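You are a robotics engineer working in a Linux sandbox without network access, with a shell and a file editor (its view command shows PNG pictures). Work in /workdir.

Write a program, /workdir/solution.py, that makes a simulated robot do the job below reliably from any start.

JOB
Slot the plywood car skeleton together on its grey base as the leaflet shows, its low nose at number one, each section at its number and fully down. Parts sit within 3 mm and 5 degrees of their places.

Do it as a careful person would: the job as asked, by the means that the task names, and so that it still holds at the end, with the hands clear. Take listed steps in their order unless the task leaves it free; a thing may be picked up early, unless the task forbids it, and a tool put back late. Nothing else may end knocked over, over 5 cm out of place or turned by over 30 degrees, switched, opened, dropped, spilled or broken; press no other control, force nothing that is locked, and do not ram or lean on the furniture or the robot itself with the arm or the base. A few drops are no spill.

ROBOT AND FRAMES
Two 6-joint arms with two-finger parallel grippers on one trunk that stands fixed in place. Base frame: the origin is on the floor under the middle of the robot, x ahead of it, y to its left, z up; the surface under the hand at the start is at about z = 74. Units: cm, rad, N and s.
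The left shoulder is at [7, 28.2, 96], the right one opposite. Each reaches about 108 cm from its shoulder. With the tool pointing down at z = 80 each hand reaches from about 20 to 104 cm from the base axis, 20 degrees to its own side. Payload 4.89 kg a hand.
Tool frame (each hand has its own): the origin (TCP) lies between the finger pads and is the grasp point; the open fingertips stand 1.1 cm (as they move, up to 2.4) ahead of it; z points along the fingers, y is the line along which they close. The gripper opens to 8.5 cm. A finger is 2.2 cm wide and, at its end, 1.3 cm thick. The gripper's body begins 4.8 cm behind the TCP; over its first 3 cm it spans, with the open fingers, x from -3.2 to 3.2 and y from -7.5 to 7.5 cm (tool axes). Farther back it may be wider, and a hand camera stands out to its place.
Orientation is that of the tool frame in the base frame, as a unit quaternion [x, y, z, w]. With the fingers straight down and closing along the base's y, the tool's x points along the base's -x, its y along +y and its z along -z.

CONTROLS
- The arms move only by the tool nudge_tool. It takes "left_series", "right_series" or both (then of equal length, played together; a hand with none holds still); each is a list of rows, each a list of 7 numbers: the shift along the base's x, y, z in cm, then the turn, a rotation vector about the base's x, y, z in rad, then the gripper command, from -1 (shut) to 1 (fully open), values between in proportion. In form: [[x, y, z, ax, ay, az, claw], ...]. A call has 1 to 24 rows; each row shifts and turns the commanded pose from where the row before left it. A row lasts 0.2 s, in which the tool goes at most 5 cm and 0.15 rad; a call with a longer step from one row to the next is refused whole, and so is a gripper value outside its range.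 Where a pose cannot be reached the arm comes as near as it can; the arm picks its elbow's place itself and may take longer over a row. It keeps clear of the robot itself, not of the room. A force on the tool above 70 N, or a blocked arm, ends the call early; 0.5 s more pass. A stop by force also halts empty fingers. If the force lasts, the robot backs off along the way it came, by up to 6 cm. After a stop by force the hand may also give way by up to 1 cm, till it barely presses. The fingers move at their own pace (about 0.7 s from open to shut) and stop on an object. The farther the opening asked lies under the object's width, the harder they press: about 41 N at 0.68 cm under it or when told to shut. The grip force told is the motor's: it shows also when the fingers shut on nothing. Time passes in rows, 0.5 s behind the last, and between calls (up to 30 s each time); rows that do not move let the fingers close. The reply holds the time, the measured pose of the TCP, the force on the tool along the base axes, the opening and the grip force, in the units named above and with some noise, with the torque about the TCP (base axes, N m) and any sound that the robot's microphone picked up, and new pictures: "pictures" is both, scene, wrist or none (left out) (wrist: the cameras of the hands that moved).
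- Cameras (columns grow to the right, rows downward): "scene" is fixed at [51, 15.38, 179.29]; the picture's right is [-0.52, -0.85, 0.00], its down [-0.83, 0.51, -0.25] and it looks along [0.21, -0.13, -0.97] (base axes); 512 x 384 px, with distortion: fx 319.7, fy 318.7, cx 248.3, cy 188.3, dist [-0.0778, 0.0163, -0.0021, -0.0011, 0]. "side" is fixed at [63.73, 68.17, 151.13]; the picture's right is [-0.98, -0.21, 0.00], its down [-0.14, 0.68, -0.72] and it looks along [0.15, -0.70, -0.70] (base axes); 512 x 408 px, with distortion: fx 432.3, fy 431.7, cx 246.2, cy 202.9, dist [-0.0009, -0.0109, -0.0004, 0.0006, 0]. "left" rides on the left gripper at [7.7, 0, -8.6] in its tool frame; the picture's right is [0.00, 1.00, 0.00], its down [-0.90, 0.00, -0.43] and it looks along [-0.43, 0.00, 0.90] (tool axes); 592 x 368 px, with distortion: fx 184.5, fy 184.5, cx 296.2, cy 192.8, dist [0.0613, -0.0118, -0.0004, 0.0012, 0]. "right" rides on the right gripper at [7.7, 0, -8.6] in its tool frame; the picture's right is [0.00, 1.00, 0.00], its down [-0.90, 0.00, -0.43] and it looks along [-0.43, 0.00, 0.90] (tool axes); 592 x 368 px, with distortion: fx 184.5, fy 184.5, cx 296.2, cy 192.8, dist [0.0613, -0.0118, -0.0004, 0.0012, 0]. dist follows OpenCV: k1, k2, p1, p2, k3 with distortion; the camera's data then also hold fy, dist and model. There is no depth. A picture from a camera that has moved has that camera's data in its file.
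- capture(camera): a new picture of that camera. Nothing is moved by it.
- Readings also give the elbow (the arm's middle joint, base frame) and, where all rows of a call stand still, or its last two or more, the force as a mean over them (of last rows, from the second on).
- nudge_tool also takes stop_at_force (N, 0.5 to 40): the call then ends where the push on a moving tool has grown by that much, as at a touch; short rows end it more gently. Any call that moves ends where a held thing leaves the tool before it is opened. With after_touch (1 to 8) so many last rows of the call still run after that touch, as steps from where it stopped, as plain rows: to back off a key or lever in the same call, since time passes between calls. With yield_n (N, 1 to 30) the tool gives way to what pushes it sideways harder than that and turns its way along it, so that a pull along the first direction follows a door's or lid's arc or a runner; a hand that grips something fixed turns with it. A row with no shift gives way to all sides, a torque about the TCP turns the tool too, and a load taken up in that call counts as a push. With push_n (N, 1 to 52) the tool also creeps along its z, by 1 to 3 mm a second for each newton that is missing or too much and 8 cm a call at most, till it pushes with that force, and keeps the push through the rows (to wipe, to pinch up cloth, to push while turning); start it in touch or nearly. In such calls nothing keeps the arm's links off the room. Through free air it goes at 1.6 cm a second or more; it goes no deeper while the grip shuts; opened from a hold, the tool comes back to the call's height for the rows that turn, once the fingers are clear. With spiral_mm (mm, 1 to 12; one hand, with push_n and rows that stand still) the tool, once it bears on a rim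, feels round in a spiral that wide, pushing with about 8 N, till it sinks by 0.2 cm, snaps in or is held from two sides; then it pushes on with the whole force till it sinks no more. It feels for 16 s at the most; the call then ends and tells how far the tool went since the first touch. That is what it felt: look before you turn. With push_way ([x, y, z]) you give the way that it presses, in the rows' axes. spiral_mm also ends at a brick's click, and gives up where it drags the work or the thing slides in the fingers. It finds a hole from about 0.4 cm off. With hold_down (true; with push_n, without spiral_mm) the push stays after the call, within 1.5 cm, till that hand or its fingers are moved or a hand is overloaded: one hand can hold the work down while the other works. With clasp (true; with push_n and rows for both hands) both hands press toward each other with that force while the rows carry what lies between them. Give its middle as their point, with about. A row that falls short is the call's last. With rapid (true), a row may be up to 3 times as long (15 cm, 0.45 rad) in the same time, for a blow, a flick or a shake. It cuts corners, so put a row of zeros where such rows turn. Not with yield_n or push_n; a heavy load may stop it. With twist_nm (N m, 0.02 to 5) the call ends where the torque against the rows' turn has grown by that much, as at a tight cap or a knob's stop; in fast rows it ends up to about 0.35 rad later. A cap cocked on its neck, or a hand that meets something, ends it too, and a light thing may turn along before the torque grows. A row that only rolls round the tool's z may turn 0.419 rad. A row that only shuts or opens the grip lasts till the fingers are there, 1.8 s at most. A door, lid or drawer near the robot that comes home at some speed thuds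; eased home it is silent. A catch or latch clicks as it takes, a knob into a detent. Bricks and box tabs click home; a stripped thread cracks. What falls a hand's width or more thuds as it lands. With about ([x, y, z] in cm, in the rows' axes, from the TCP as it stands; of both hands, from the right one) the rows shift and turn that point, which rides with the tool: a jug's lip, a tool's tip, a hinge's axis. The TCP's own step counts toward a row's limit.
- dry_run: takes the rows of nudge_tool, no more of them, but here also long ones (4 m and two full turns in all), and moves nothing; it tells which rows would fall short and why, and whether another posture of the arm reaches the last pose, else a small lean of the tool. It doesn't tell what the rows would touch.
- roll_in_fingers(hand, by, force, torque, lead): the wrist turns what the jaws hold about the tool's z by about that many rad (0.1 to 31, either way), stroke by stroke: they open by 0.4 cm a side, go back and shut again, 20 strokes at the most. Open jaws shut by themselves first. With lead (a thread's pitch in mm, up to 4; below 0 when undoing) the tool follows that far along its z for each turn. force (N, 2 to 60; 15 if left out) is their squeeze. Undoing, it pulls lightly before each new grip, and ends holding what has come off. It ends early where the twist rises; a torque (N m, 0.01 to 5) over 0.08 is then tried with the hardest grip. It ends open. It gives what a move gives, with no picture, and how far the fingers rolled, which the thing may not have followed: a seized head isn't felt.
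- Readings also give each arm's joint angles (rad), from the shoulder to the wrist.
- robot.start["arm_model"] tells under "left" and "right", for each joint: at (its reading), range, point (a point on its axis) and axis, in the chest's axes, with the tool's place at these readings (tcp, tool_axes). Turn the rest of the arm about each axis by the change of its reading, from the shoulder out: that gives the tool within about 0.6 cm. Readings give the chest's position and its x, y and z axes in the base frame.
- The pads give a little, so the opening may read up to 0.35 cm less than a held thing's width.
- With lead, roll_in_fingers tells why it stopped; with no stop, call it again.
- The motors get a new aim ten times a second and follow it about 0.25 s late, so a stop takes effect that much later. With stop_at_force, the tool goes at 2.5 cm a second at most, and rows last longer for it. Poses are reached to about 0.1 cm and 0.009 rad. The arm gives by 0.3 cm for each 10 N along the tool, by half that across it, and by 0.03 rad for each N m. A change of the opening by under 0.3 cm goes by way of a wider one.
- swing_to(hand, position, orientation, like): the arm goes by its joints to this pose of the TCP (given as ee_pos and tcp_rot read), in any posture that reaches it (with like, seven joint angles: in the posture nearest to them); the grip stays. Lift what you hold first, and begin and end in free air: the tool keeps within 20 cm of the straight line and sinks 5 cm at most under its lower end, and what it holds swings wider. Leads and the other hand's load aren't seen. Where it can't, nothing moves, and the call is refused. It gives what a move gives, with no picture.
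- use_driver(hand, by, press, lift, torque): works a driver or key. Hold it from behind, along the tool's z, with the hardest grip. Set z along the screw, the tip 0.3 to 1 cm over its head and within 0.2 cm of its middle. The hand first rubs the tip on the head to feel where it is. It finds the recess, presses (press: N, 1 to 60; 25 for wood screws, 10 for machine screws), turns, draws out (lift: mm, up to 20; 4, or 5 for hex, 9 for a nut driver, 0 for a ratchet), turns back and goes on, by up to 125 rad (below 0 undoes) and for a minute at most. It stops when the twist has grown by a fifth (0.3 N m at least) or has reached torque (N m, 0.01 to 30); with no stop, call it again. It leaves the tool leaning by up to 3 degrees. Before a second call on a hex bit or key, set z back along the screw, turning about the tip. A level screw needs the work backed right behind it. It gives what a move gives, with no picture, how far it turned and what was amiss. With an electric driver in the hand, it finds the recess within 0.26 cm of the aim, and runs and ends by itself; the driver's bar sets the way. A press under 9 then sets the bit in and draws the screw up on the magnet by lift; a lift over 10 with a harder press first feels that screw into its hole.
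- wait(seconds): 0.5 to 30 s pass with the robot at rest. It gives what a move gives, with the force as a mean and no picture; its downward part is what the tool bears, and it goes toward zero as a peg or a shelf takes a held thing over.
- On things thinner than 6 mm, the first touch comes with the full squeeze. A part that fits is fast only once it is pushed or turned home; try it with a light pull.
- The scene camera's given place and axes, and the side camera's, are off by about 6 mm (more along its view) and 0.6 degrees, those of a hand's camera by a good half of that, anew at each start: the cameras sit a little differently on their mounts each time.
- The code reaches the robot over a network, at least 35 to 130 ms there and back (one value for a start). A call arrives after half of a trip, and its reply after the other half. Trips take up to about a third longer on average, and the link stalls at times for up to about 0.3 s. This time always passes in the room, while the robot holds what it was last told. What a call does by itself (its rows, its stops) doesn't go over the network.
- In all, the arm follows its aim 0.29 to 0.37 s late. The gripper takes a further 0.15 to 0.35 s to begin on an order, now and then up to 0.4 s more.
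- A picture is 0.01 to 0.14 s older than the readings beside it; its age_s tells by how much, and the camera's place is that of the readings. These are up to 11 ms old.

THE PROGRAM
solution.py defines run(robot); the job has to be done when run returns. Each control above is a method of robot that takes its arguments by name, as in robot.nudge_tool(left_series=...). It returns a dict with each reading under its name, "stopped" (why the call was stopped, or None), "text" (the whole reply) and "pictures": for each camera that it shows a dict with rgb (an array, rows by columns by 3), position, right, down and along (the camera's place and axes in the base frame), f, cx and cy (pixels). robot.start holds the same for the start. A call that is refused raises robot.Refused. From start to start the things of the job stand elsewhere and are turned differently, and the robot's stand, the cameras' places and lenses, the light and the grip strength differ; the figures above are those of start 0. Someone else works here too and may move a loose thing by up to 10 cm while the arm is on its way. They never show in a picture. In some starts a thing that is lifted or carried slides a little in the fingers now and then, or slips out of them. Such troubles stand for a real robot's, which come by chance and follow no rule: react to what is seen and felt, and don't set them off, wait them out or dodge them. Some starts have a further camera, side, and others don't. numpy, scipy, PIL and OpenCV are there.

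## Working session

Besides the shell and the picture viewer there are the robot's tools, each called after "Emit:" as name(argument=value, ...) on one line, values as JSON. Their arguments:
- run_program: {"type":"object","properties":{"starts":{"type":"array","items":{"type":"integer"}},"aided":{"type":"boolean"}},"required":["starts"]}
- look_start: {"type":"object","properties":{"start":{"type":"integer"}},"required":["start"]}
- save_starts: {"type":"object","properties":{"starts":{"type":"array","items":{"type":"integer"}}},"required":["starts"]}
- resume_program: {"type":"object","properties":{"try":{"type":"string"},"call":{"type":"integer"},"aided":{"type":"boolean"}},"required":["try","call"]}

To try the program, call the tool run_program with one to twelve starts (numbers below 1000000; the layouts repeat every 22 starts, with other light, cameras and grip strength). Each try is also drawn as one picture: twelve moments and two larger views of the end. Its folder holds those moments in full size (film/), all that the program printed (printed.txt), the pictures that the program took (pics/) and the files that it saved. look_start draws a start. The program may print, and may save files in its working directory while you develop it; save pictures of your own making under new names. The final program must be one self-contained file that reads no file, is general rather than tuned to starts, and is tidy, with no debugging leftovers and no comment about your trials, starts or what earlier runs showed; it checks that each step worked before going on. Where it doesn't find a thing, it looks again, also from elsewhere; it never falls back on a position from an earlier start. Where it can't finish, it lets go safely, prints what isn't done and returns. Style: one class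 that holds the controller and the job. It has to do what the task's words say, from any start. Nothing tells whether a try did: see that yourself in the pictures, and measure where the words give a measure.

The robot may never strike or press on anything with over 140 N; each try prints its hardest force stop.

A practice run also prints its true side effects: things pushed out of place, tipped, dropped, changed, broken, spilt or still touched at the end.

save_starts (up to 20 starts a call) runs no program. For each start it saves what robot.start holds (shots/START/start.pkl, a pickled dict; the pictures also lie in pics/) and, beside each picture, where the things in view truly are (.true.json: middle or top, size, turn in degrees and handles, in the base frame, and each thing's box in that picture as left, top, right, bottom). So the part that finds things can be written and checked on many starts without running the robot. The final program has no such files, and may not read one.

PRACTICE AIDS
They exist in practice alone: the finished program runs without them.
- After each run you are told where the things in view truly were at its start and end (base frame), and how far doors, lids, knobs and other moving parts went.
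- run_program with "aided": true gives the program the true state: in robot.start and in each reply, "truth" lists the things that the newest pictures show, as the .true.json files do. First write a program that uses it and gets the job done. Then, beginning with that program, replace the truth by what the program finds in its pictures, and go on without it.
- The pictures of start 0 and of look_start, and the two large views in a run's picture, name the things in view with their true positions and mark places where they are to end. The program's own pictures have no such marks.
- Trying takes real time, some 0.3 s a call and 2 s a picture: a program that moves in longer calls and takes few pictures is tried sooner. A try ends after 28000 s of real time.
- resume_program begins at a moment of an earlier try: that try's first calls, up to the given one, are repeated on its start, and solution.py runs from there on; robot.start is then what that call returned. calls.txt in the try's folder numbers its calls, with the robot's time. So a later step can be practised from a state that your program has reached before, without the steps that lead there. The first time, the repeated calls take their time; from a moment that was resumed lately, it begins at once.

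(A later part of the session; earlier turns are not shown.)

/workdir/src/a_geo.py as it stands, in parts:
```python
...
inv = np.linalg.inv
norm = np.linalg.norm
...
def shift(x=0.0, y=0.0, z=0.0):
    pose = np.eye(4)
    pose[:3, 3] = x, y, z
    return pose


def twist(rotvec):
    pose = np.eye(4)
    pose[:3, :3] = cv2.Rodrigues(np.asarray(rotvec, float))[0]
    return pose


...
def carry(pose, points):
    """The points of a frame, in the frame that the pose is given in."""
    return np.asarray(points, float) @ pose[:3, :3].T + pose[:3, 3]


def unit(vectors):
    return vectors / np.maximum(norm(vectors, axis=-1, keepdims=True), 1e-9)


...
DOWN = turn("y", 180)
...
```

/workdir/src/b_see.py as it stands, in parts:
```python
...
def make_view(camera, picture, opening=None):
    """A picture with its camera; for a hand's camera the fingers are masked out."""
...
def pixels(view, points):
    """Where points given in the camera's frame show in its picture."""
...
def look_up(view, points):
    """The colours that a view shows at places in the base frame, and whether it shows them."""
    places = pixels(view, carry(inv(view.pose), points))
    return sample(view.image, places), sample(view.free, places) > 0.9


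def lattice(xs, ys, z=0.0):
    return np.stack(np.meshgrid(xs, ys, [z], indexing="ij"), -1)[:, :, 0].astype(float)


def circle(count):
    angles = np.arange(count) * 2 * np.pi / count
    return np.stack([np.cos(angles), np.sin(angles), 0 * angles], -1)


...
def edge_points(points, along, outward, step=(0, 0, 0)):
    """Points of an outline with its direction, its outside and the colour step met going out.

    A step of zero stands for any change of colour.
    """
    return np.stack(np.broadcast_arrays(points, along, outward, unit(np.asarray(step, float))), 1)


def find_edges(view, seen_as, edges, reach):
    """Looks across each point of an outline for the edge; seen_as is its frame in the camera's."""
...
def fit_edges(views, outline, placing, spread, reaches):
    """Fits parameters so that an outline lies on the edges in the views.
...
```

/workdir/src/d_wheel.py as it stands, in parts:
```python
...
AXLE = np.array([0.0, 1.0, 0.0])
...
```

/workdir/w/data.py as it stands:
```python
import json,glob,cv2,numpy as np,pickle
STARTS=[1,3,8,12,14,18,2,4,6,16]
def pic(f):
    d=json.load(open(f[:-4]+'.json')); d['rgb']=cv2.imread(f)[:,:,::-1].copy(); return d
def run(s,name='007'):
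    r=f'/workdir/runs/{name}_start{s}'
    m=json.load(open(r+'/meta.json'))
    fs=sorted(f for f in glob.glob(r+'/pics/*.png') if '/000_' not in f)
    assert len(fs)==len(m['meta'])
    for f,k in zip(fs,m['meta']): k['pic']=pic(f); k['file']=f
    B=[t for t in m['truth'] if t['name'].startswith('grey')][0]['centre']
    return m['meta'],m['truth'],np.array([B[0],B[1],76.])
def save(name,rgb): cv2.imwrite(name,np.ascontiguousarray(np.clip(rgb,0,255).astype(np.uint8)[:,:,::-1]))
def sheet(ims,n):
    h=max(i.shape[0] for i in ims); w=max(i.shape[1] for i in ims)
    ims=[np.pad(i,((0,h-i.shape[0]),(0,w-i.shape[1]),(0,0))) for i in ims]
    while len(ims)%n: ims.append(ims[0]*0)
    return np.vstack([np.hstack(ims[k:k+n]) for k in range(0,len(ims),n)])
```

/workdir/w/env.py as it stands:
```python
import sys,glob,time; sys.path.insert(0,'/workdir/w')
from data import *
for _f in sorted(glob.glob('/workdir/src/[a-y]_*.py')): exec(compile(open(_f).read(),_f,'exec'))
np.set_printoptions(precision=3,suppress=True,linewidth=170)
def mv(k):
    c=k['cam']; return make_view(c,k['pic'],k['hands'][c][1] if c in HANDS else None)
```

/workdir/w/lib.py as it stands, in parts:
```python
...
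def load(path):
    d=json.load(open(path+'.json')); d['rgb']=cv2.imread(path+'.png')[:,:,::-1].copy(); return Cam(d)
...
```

View /workdir/w/m.png

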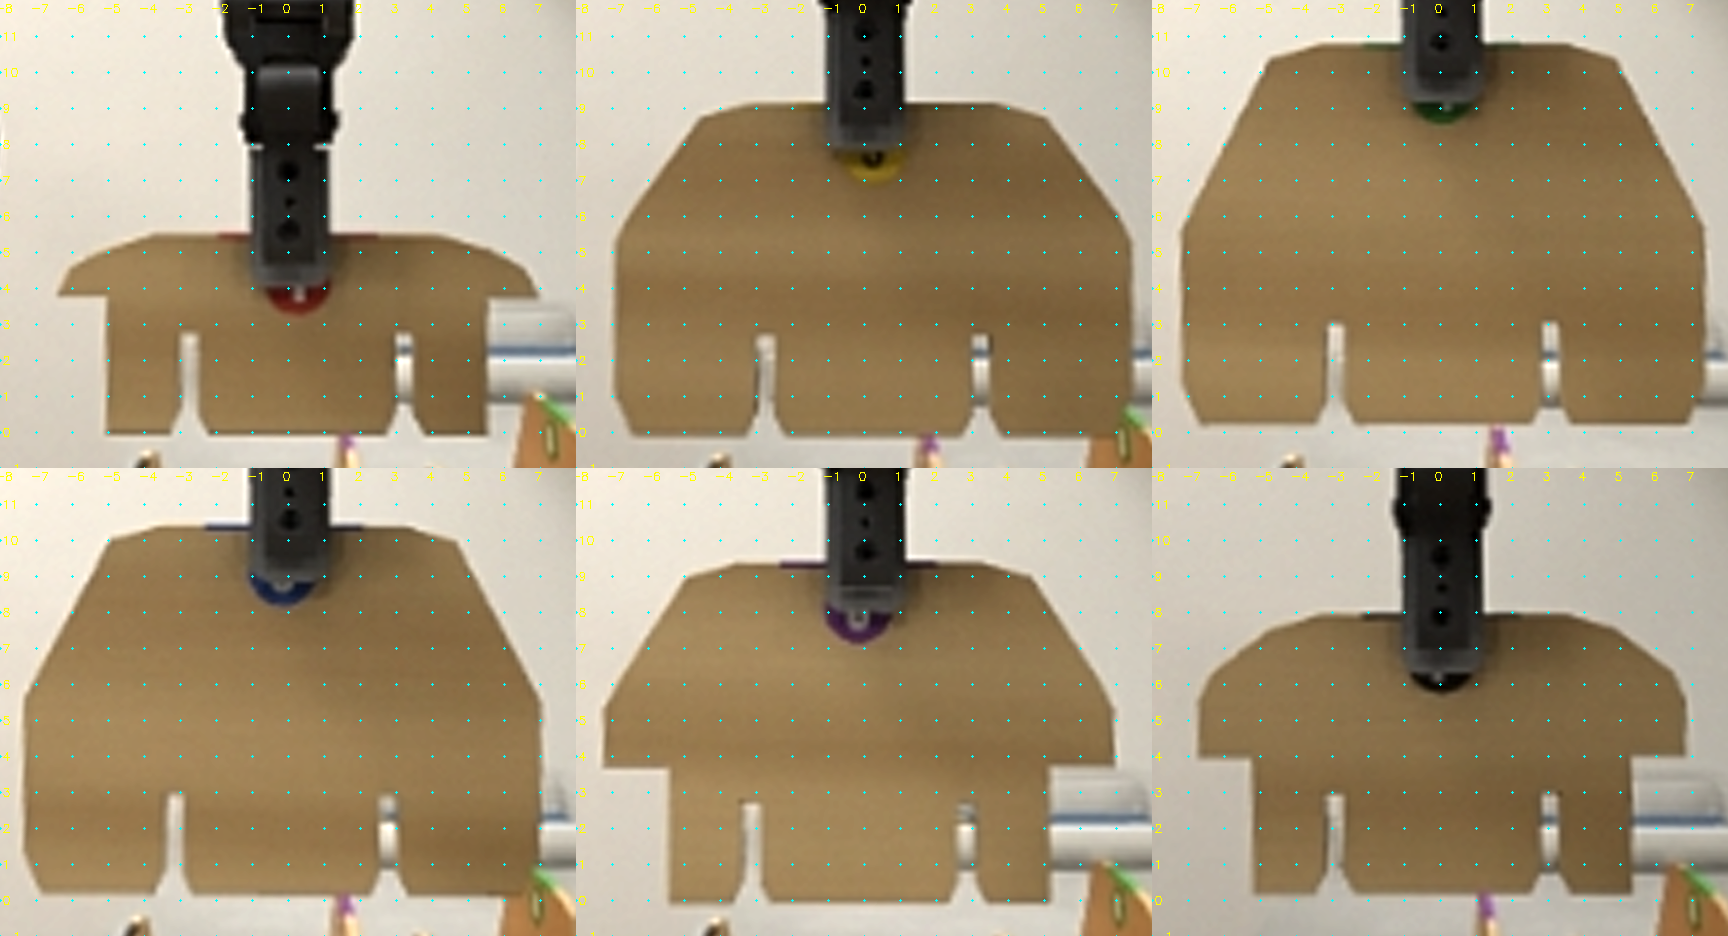

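```bash
cd /workdir
cat > src/e_plate.py <<'E'


# -------------------------------------------------------------------- plates

HALF_PLY = 0.2


def slot(middle, mouth, neck, end, gape):
    """The corners of a slot, going in at its lower x and out at its higher."""
    return [(middle + side * half, height) for side in (-1, 1)
            for half, height in [(gape, mouth[side > 0]), (0.23, neck), (0.23, end)][::-side]]


def section_shape(half_width, height, shoulder):
    """A section's corners, counter-clockwise from the middle of its foot."""
    half = [(0, 0)] + slot(3.0, (0, 0), 0.7, 2.8, 0.5) + shoulder + [(3.5, height)]
    return np.array(half + [(-x, z) for x, z in half[:0:-1]], float)


def plate_edges(shape):
    """Points along a plate's outline in its own frame, with their directions and outsides."""
    points, along = [], []
    for start, end in zip(shape, np.roll(shape, -1, 0)):
        count = int(norm(end - start) / 0.4)
        points += [start + (end - start) * (k + 1) / (count + 1) for k in range(count)]
        along += [unit(end - start)] * count
    points, along = (np.insert(values, 1, 0.0, axis=1) for values in (points, along))
    return points, along, np.cross(along, -AXLE)


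def plate_outline(edges, eye):
    """The outline of a plate against what lies behind it."""
    points, along, outward = edges
    facing = np.sum((eye - points) * outward, 1) > 0
    face = np.where(facing, -HALF_PLY, HALF_PLY) * np.sign(eye[1])
    return edge_points(points + face[:, None] * AXLE, along, outward)
E
cd w && cat > t_sec2.py <<'E'
from env import *
he=pickle.load(open('he0.pkl','rb'))
def oldview(f):
    d,r=pickle.load(open(f,'rb')); h=f.split('_')[-1][:-4]
    v=make_view(h,d,r[h+'_opening']); x=he[h]
    v.pose=v.pose@shift(*x[:3])@twist(-x[3:6]); v.r=r; return v
def tcp(r,h):
    T=shift(*r[h+'_ee_pos']); T[:3,:3]=Rotation.from_quat(r[h+'_tcp_rot']).as_matrix(); return T
if __name__=='__main__':
  fs=sorted(glob.glob('/workdir/runs/005_start0/*_right.pkl'))
  N=lambda W:[(5.3,0),(5.3,3.8),(W,3.8)]
  F=lambda W:[(W-.5,0),(W,1.2)]
  S={1:(6.7,5.6,N(6.7)+[(6.35,4.5),(5.3,5.1)]),3:(7.2,9.3,F(7.2)+[(7.2,5.4),(6.9,5.9),(4.8,8.85)]),4:(7.3,10.6,F(7.3)+[(7.3,5.4),(7,5.9),(4.85,10.15)]),
   5:(7.2,10.3,F(7.2)+[(7.2,5.4),(6.9,5.9),(4.8,9.85)]),6:(7.1,9.5,N(7.1)+[(7.1,5.4),(6.8,5.9),(4.8,9.05)]),7:(6.8,7.8,N(6.8)+[(6.8,5.4),(6.45,6.1),(4.9,7.35)])}
  ims=[]
  for n,f in zip(range(1,8),fs):
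    if n==2: continue
    v=oldview(f); W,H,sh=S[n]; E=plate_edges(section_shape(W,H,sh))
    G=tcp(v.r,'left')@DOWN@shift(0,0,-.9-H)
    pose=lambda p:G@shift(p[0],p[3],p[1])@twist(p[2]*AXLE)
    p,s=fit_edges([v],lambda e:plate_outline(E,e),lambda p,v:inv(v.pose)@pose(p),(1,1,.2,.001),(.5,.3,.2,.2))
    fr=inv(v.pose)@pose(p); ed=plate_outline(E,inv(fr)[:3,3]); e=find_edges(v,fr,ed,.3)
    m=np.sum((e.places-pixels(v,carry(fr,e.points)))*e.normals,1)*carry(fr,e.points)[:,2]/184.5
    print(n,p,s)
    P=e.points+ed[:,2]*m[:,None]
    im=np.full((12*70,8*70,3),255,np.uint8); X=lambda x,z:(int(abs(x)*70),int((11.5-z)*70))
    for k in range(12): cv2.line(im,X(0,k),X(8,k),(220,220,220)); cv2.line(im,X(k,-1),X(k,12),(220,220,220))
    cv2.polylines(im,[np.array([X(*q) for q in section_shape(W,H,sh)])],True,(0,0,0))
    for q in P: cv2.circle(im,X(q[0],q[2]),3,(255,0,0) if q[0]>0 else (0,0,255),-1)
    ims.append(im)
  save('m.png',sheet(ims,3))
E
python3 t_sec2.py
```

```text
1 [ 0.248 -0.099  0.001 -0.   ] [0.913]
3 [ 0.269 -0.148  0.001  0.   ] [0.951]
4 [0.044 0.2   0.003 0.   ] [0.953]
5 [-0.141  0.112  0.002 -0.   ] [0.945]
6 [-0.163 -0.103  0.001  0.   ] [0.959]
7 [ 0.068  0.145 -0.001  0.   ] [0.955]
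```

View /workdir/w/m.png

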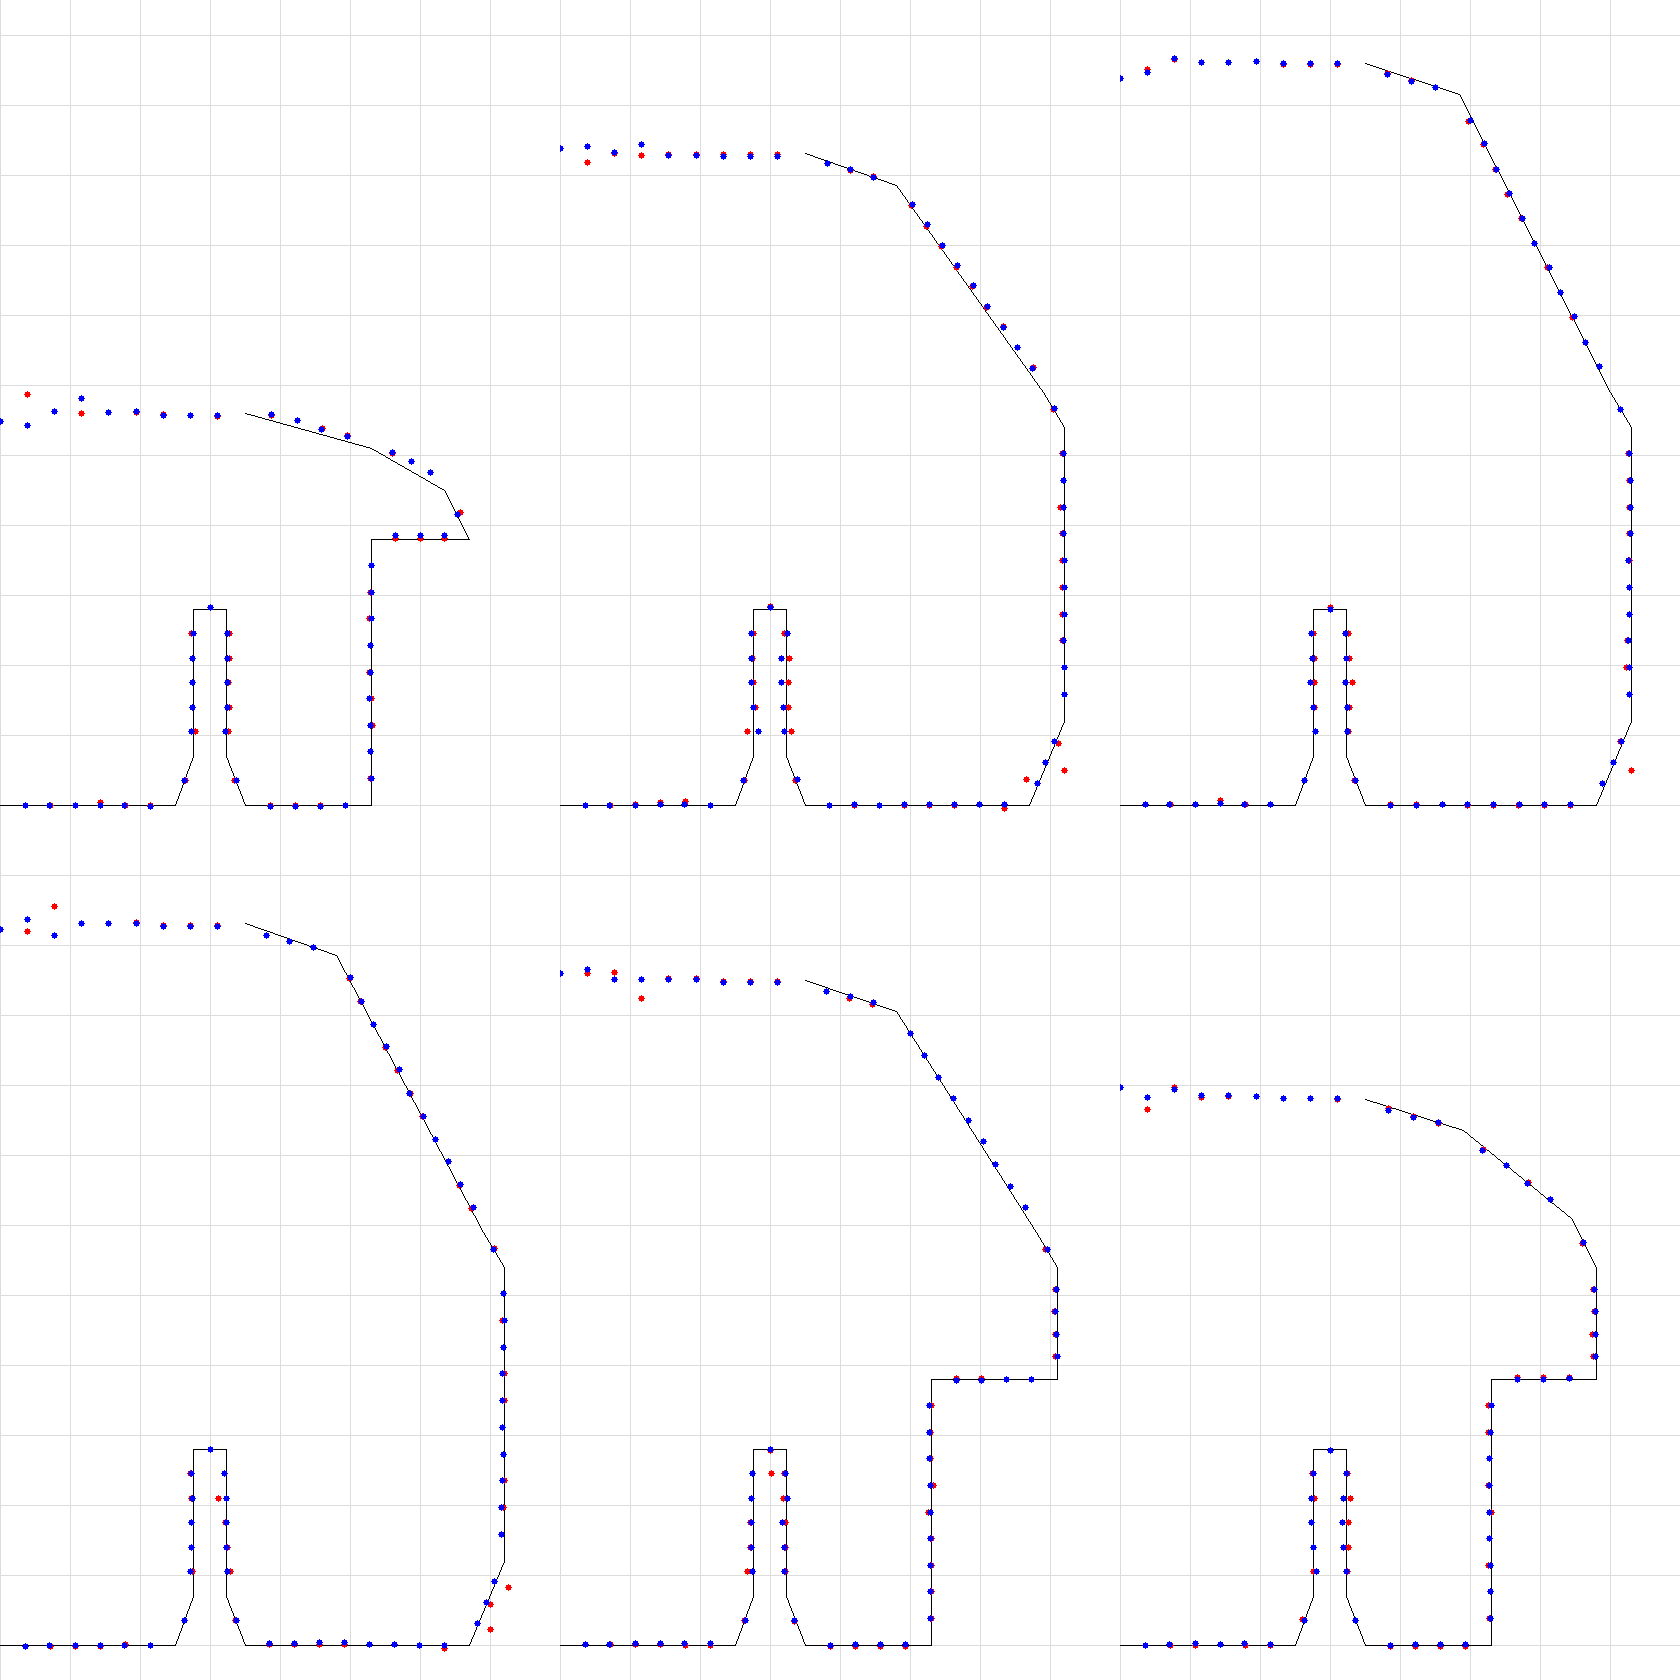

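```bash
cd /workdir/w && cat > t_rack.py <<'E'
from env import *
ims=[]
for s in (1,8,18):
    M,T,B=run(s)
    R=[k for k in M if k['label']=='rack']
    ims.append(cv2.resize(R[0]['pic']['rgb'][0:280,150:440],None,fx=2,fy=2,interpolation=cv2.INTER_CUBIC))
    ims.append(cv2.resize(R[1]['pic']['rgb'][30:310,100:520],None,fx=2,fy=2,interpolation=cv2.INTER_CUBIC))
save('m.png',np.vstack([np.hstack(ims[k:k+2]) for k in (0,2,4)]))
E
python3 t_rack.py
```

```text
(no output)
```

View /workdir/w/m.png

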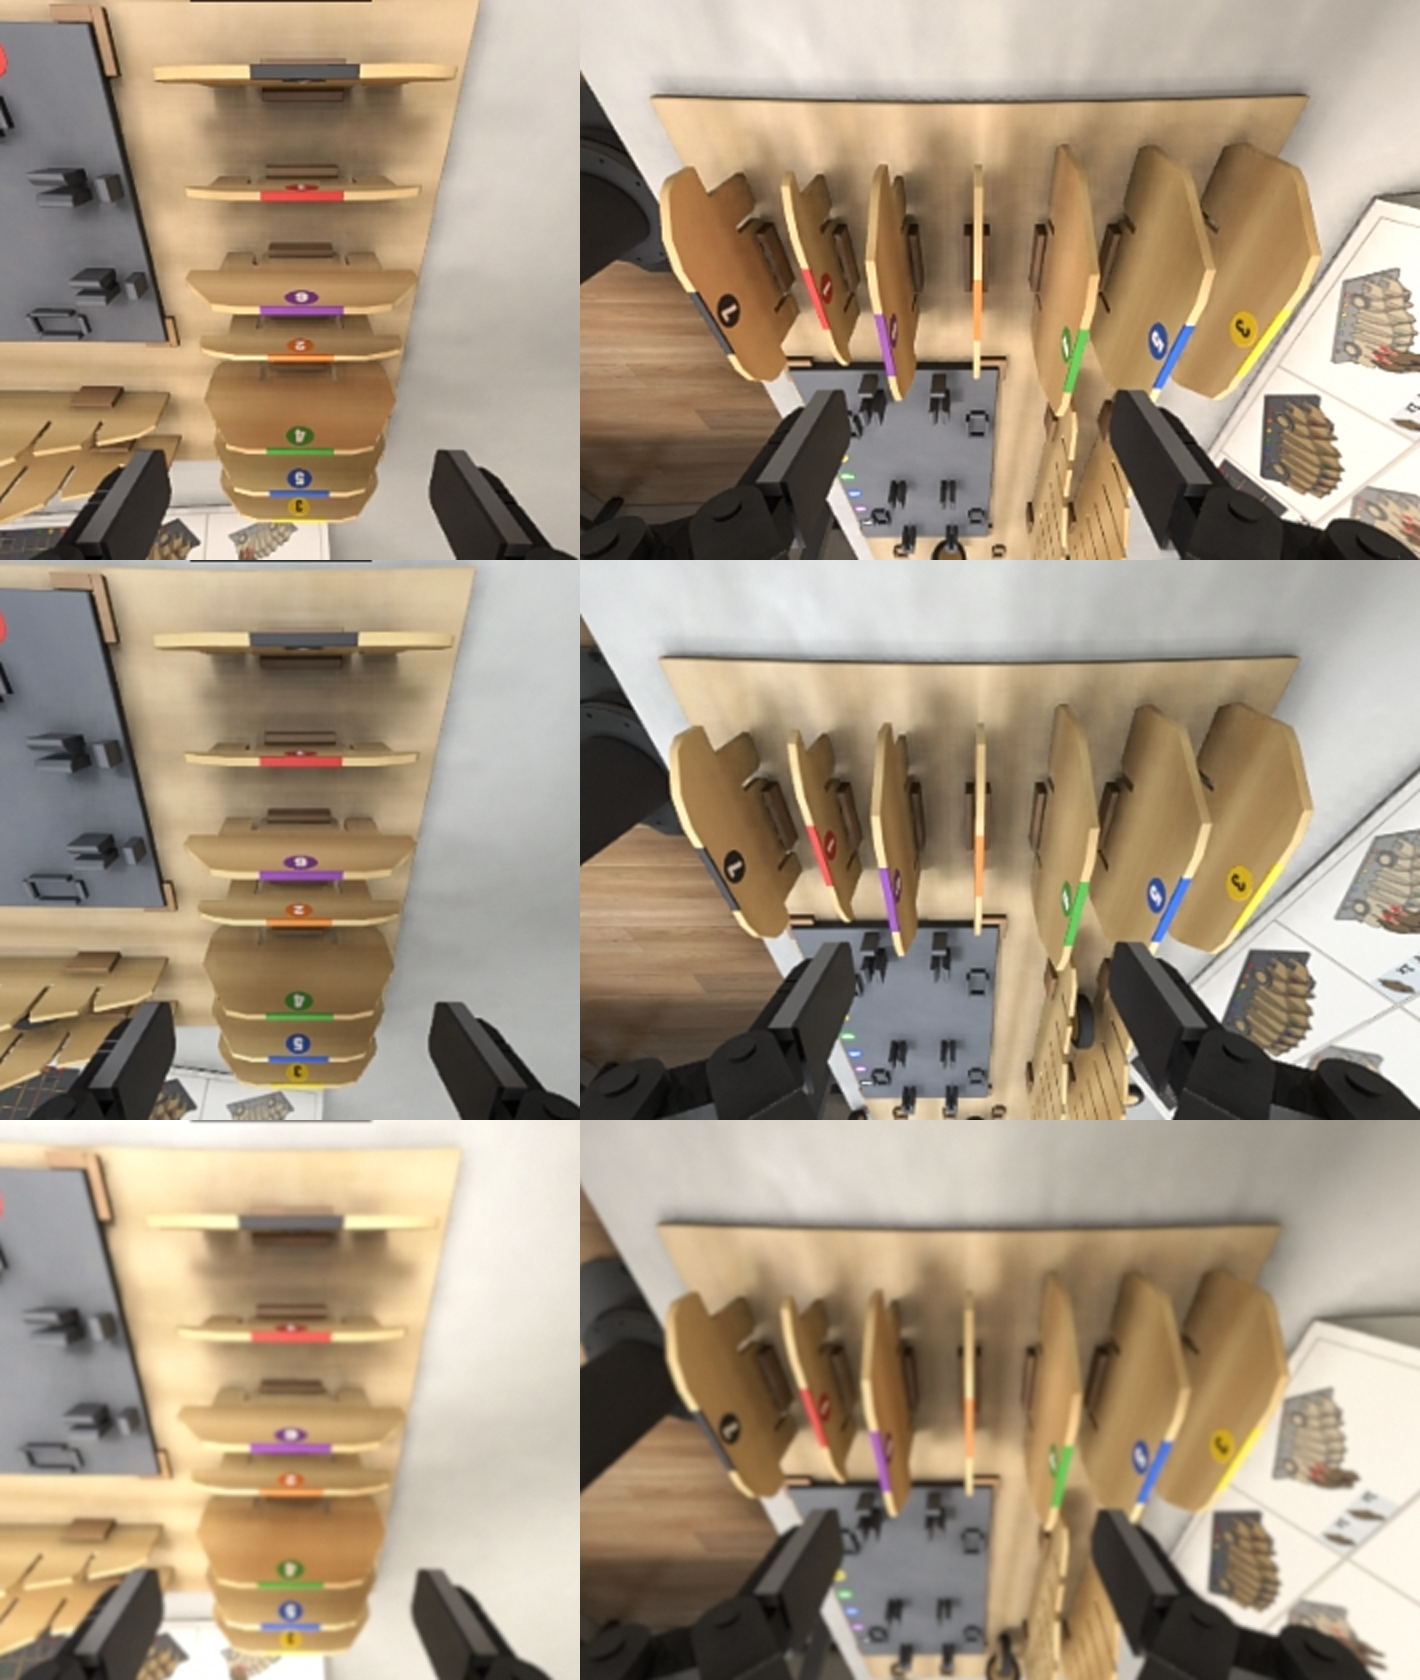

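```bash
cd /workdir/w && cat > t_fix.py <<'E'
from env import *
cal=pickle.load(open('cal.pkl','rb'))
def gridim(v,K,x0,x1,y0,y1,z,ppc):
    L=lattice(np.arange(x1,x0,-1/ppc),np.arange(y1,y0,-1/ppc),z); c,sh=look_up(v,carry(K,L))
    im=np.clip(c,0,255).astype(np.uint8).copy()
    for x in range(int(np.ceil(x0)),int(x1)+1):
        for y in range(int(np.ceil(y0)),int(y1)+1):
            p=(int((y1-y)*ppc),int((x1-x)*ppc)); cv2.circle(im,p,1,(0,255,255),-1)
            if y==int(y1) and x%2==0: cv2.putText(im,str(x),(2,p[1]+4),0,.4,(255,0,0),1)
            if x==int(x1) and y%2==0: cv2.putText(im,str(y),(p[0]-6,12),0,.4,(255,0,0),1)
    return im
if __name__=='__main__':
    s=12; M,T,B=run(s); K,mo=cal[s]; V=[mv(k) for k in M]
    for v in V: v.pose=v.pose@mo[v.camera]
    S=[v for v,k in zip(V,M) if k['label']=='survey']; R=[v for v,k in zip(V,M) if k['label']=='rack']
    save('m.png',sheet([gridim(S[0],K,-15,12,-41,-15,-.8,26),gridim(S[1],K,4,31,-36,-6,-.8,26),gridim(R[1],K,-12,26,18,40,-.8,20)],3))
E
python3 t_fix.py
```

```text
(no output)
```

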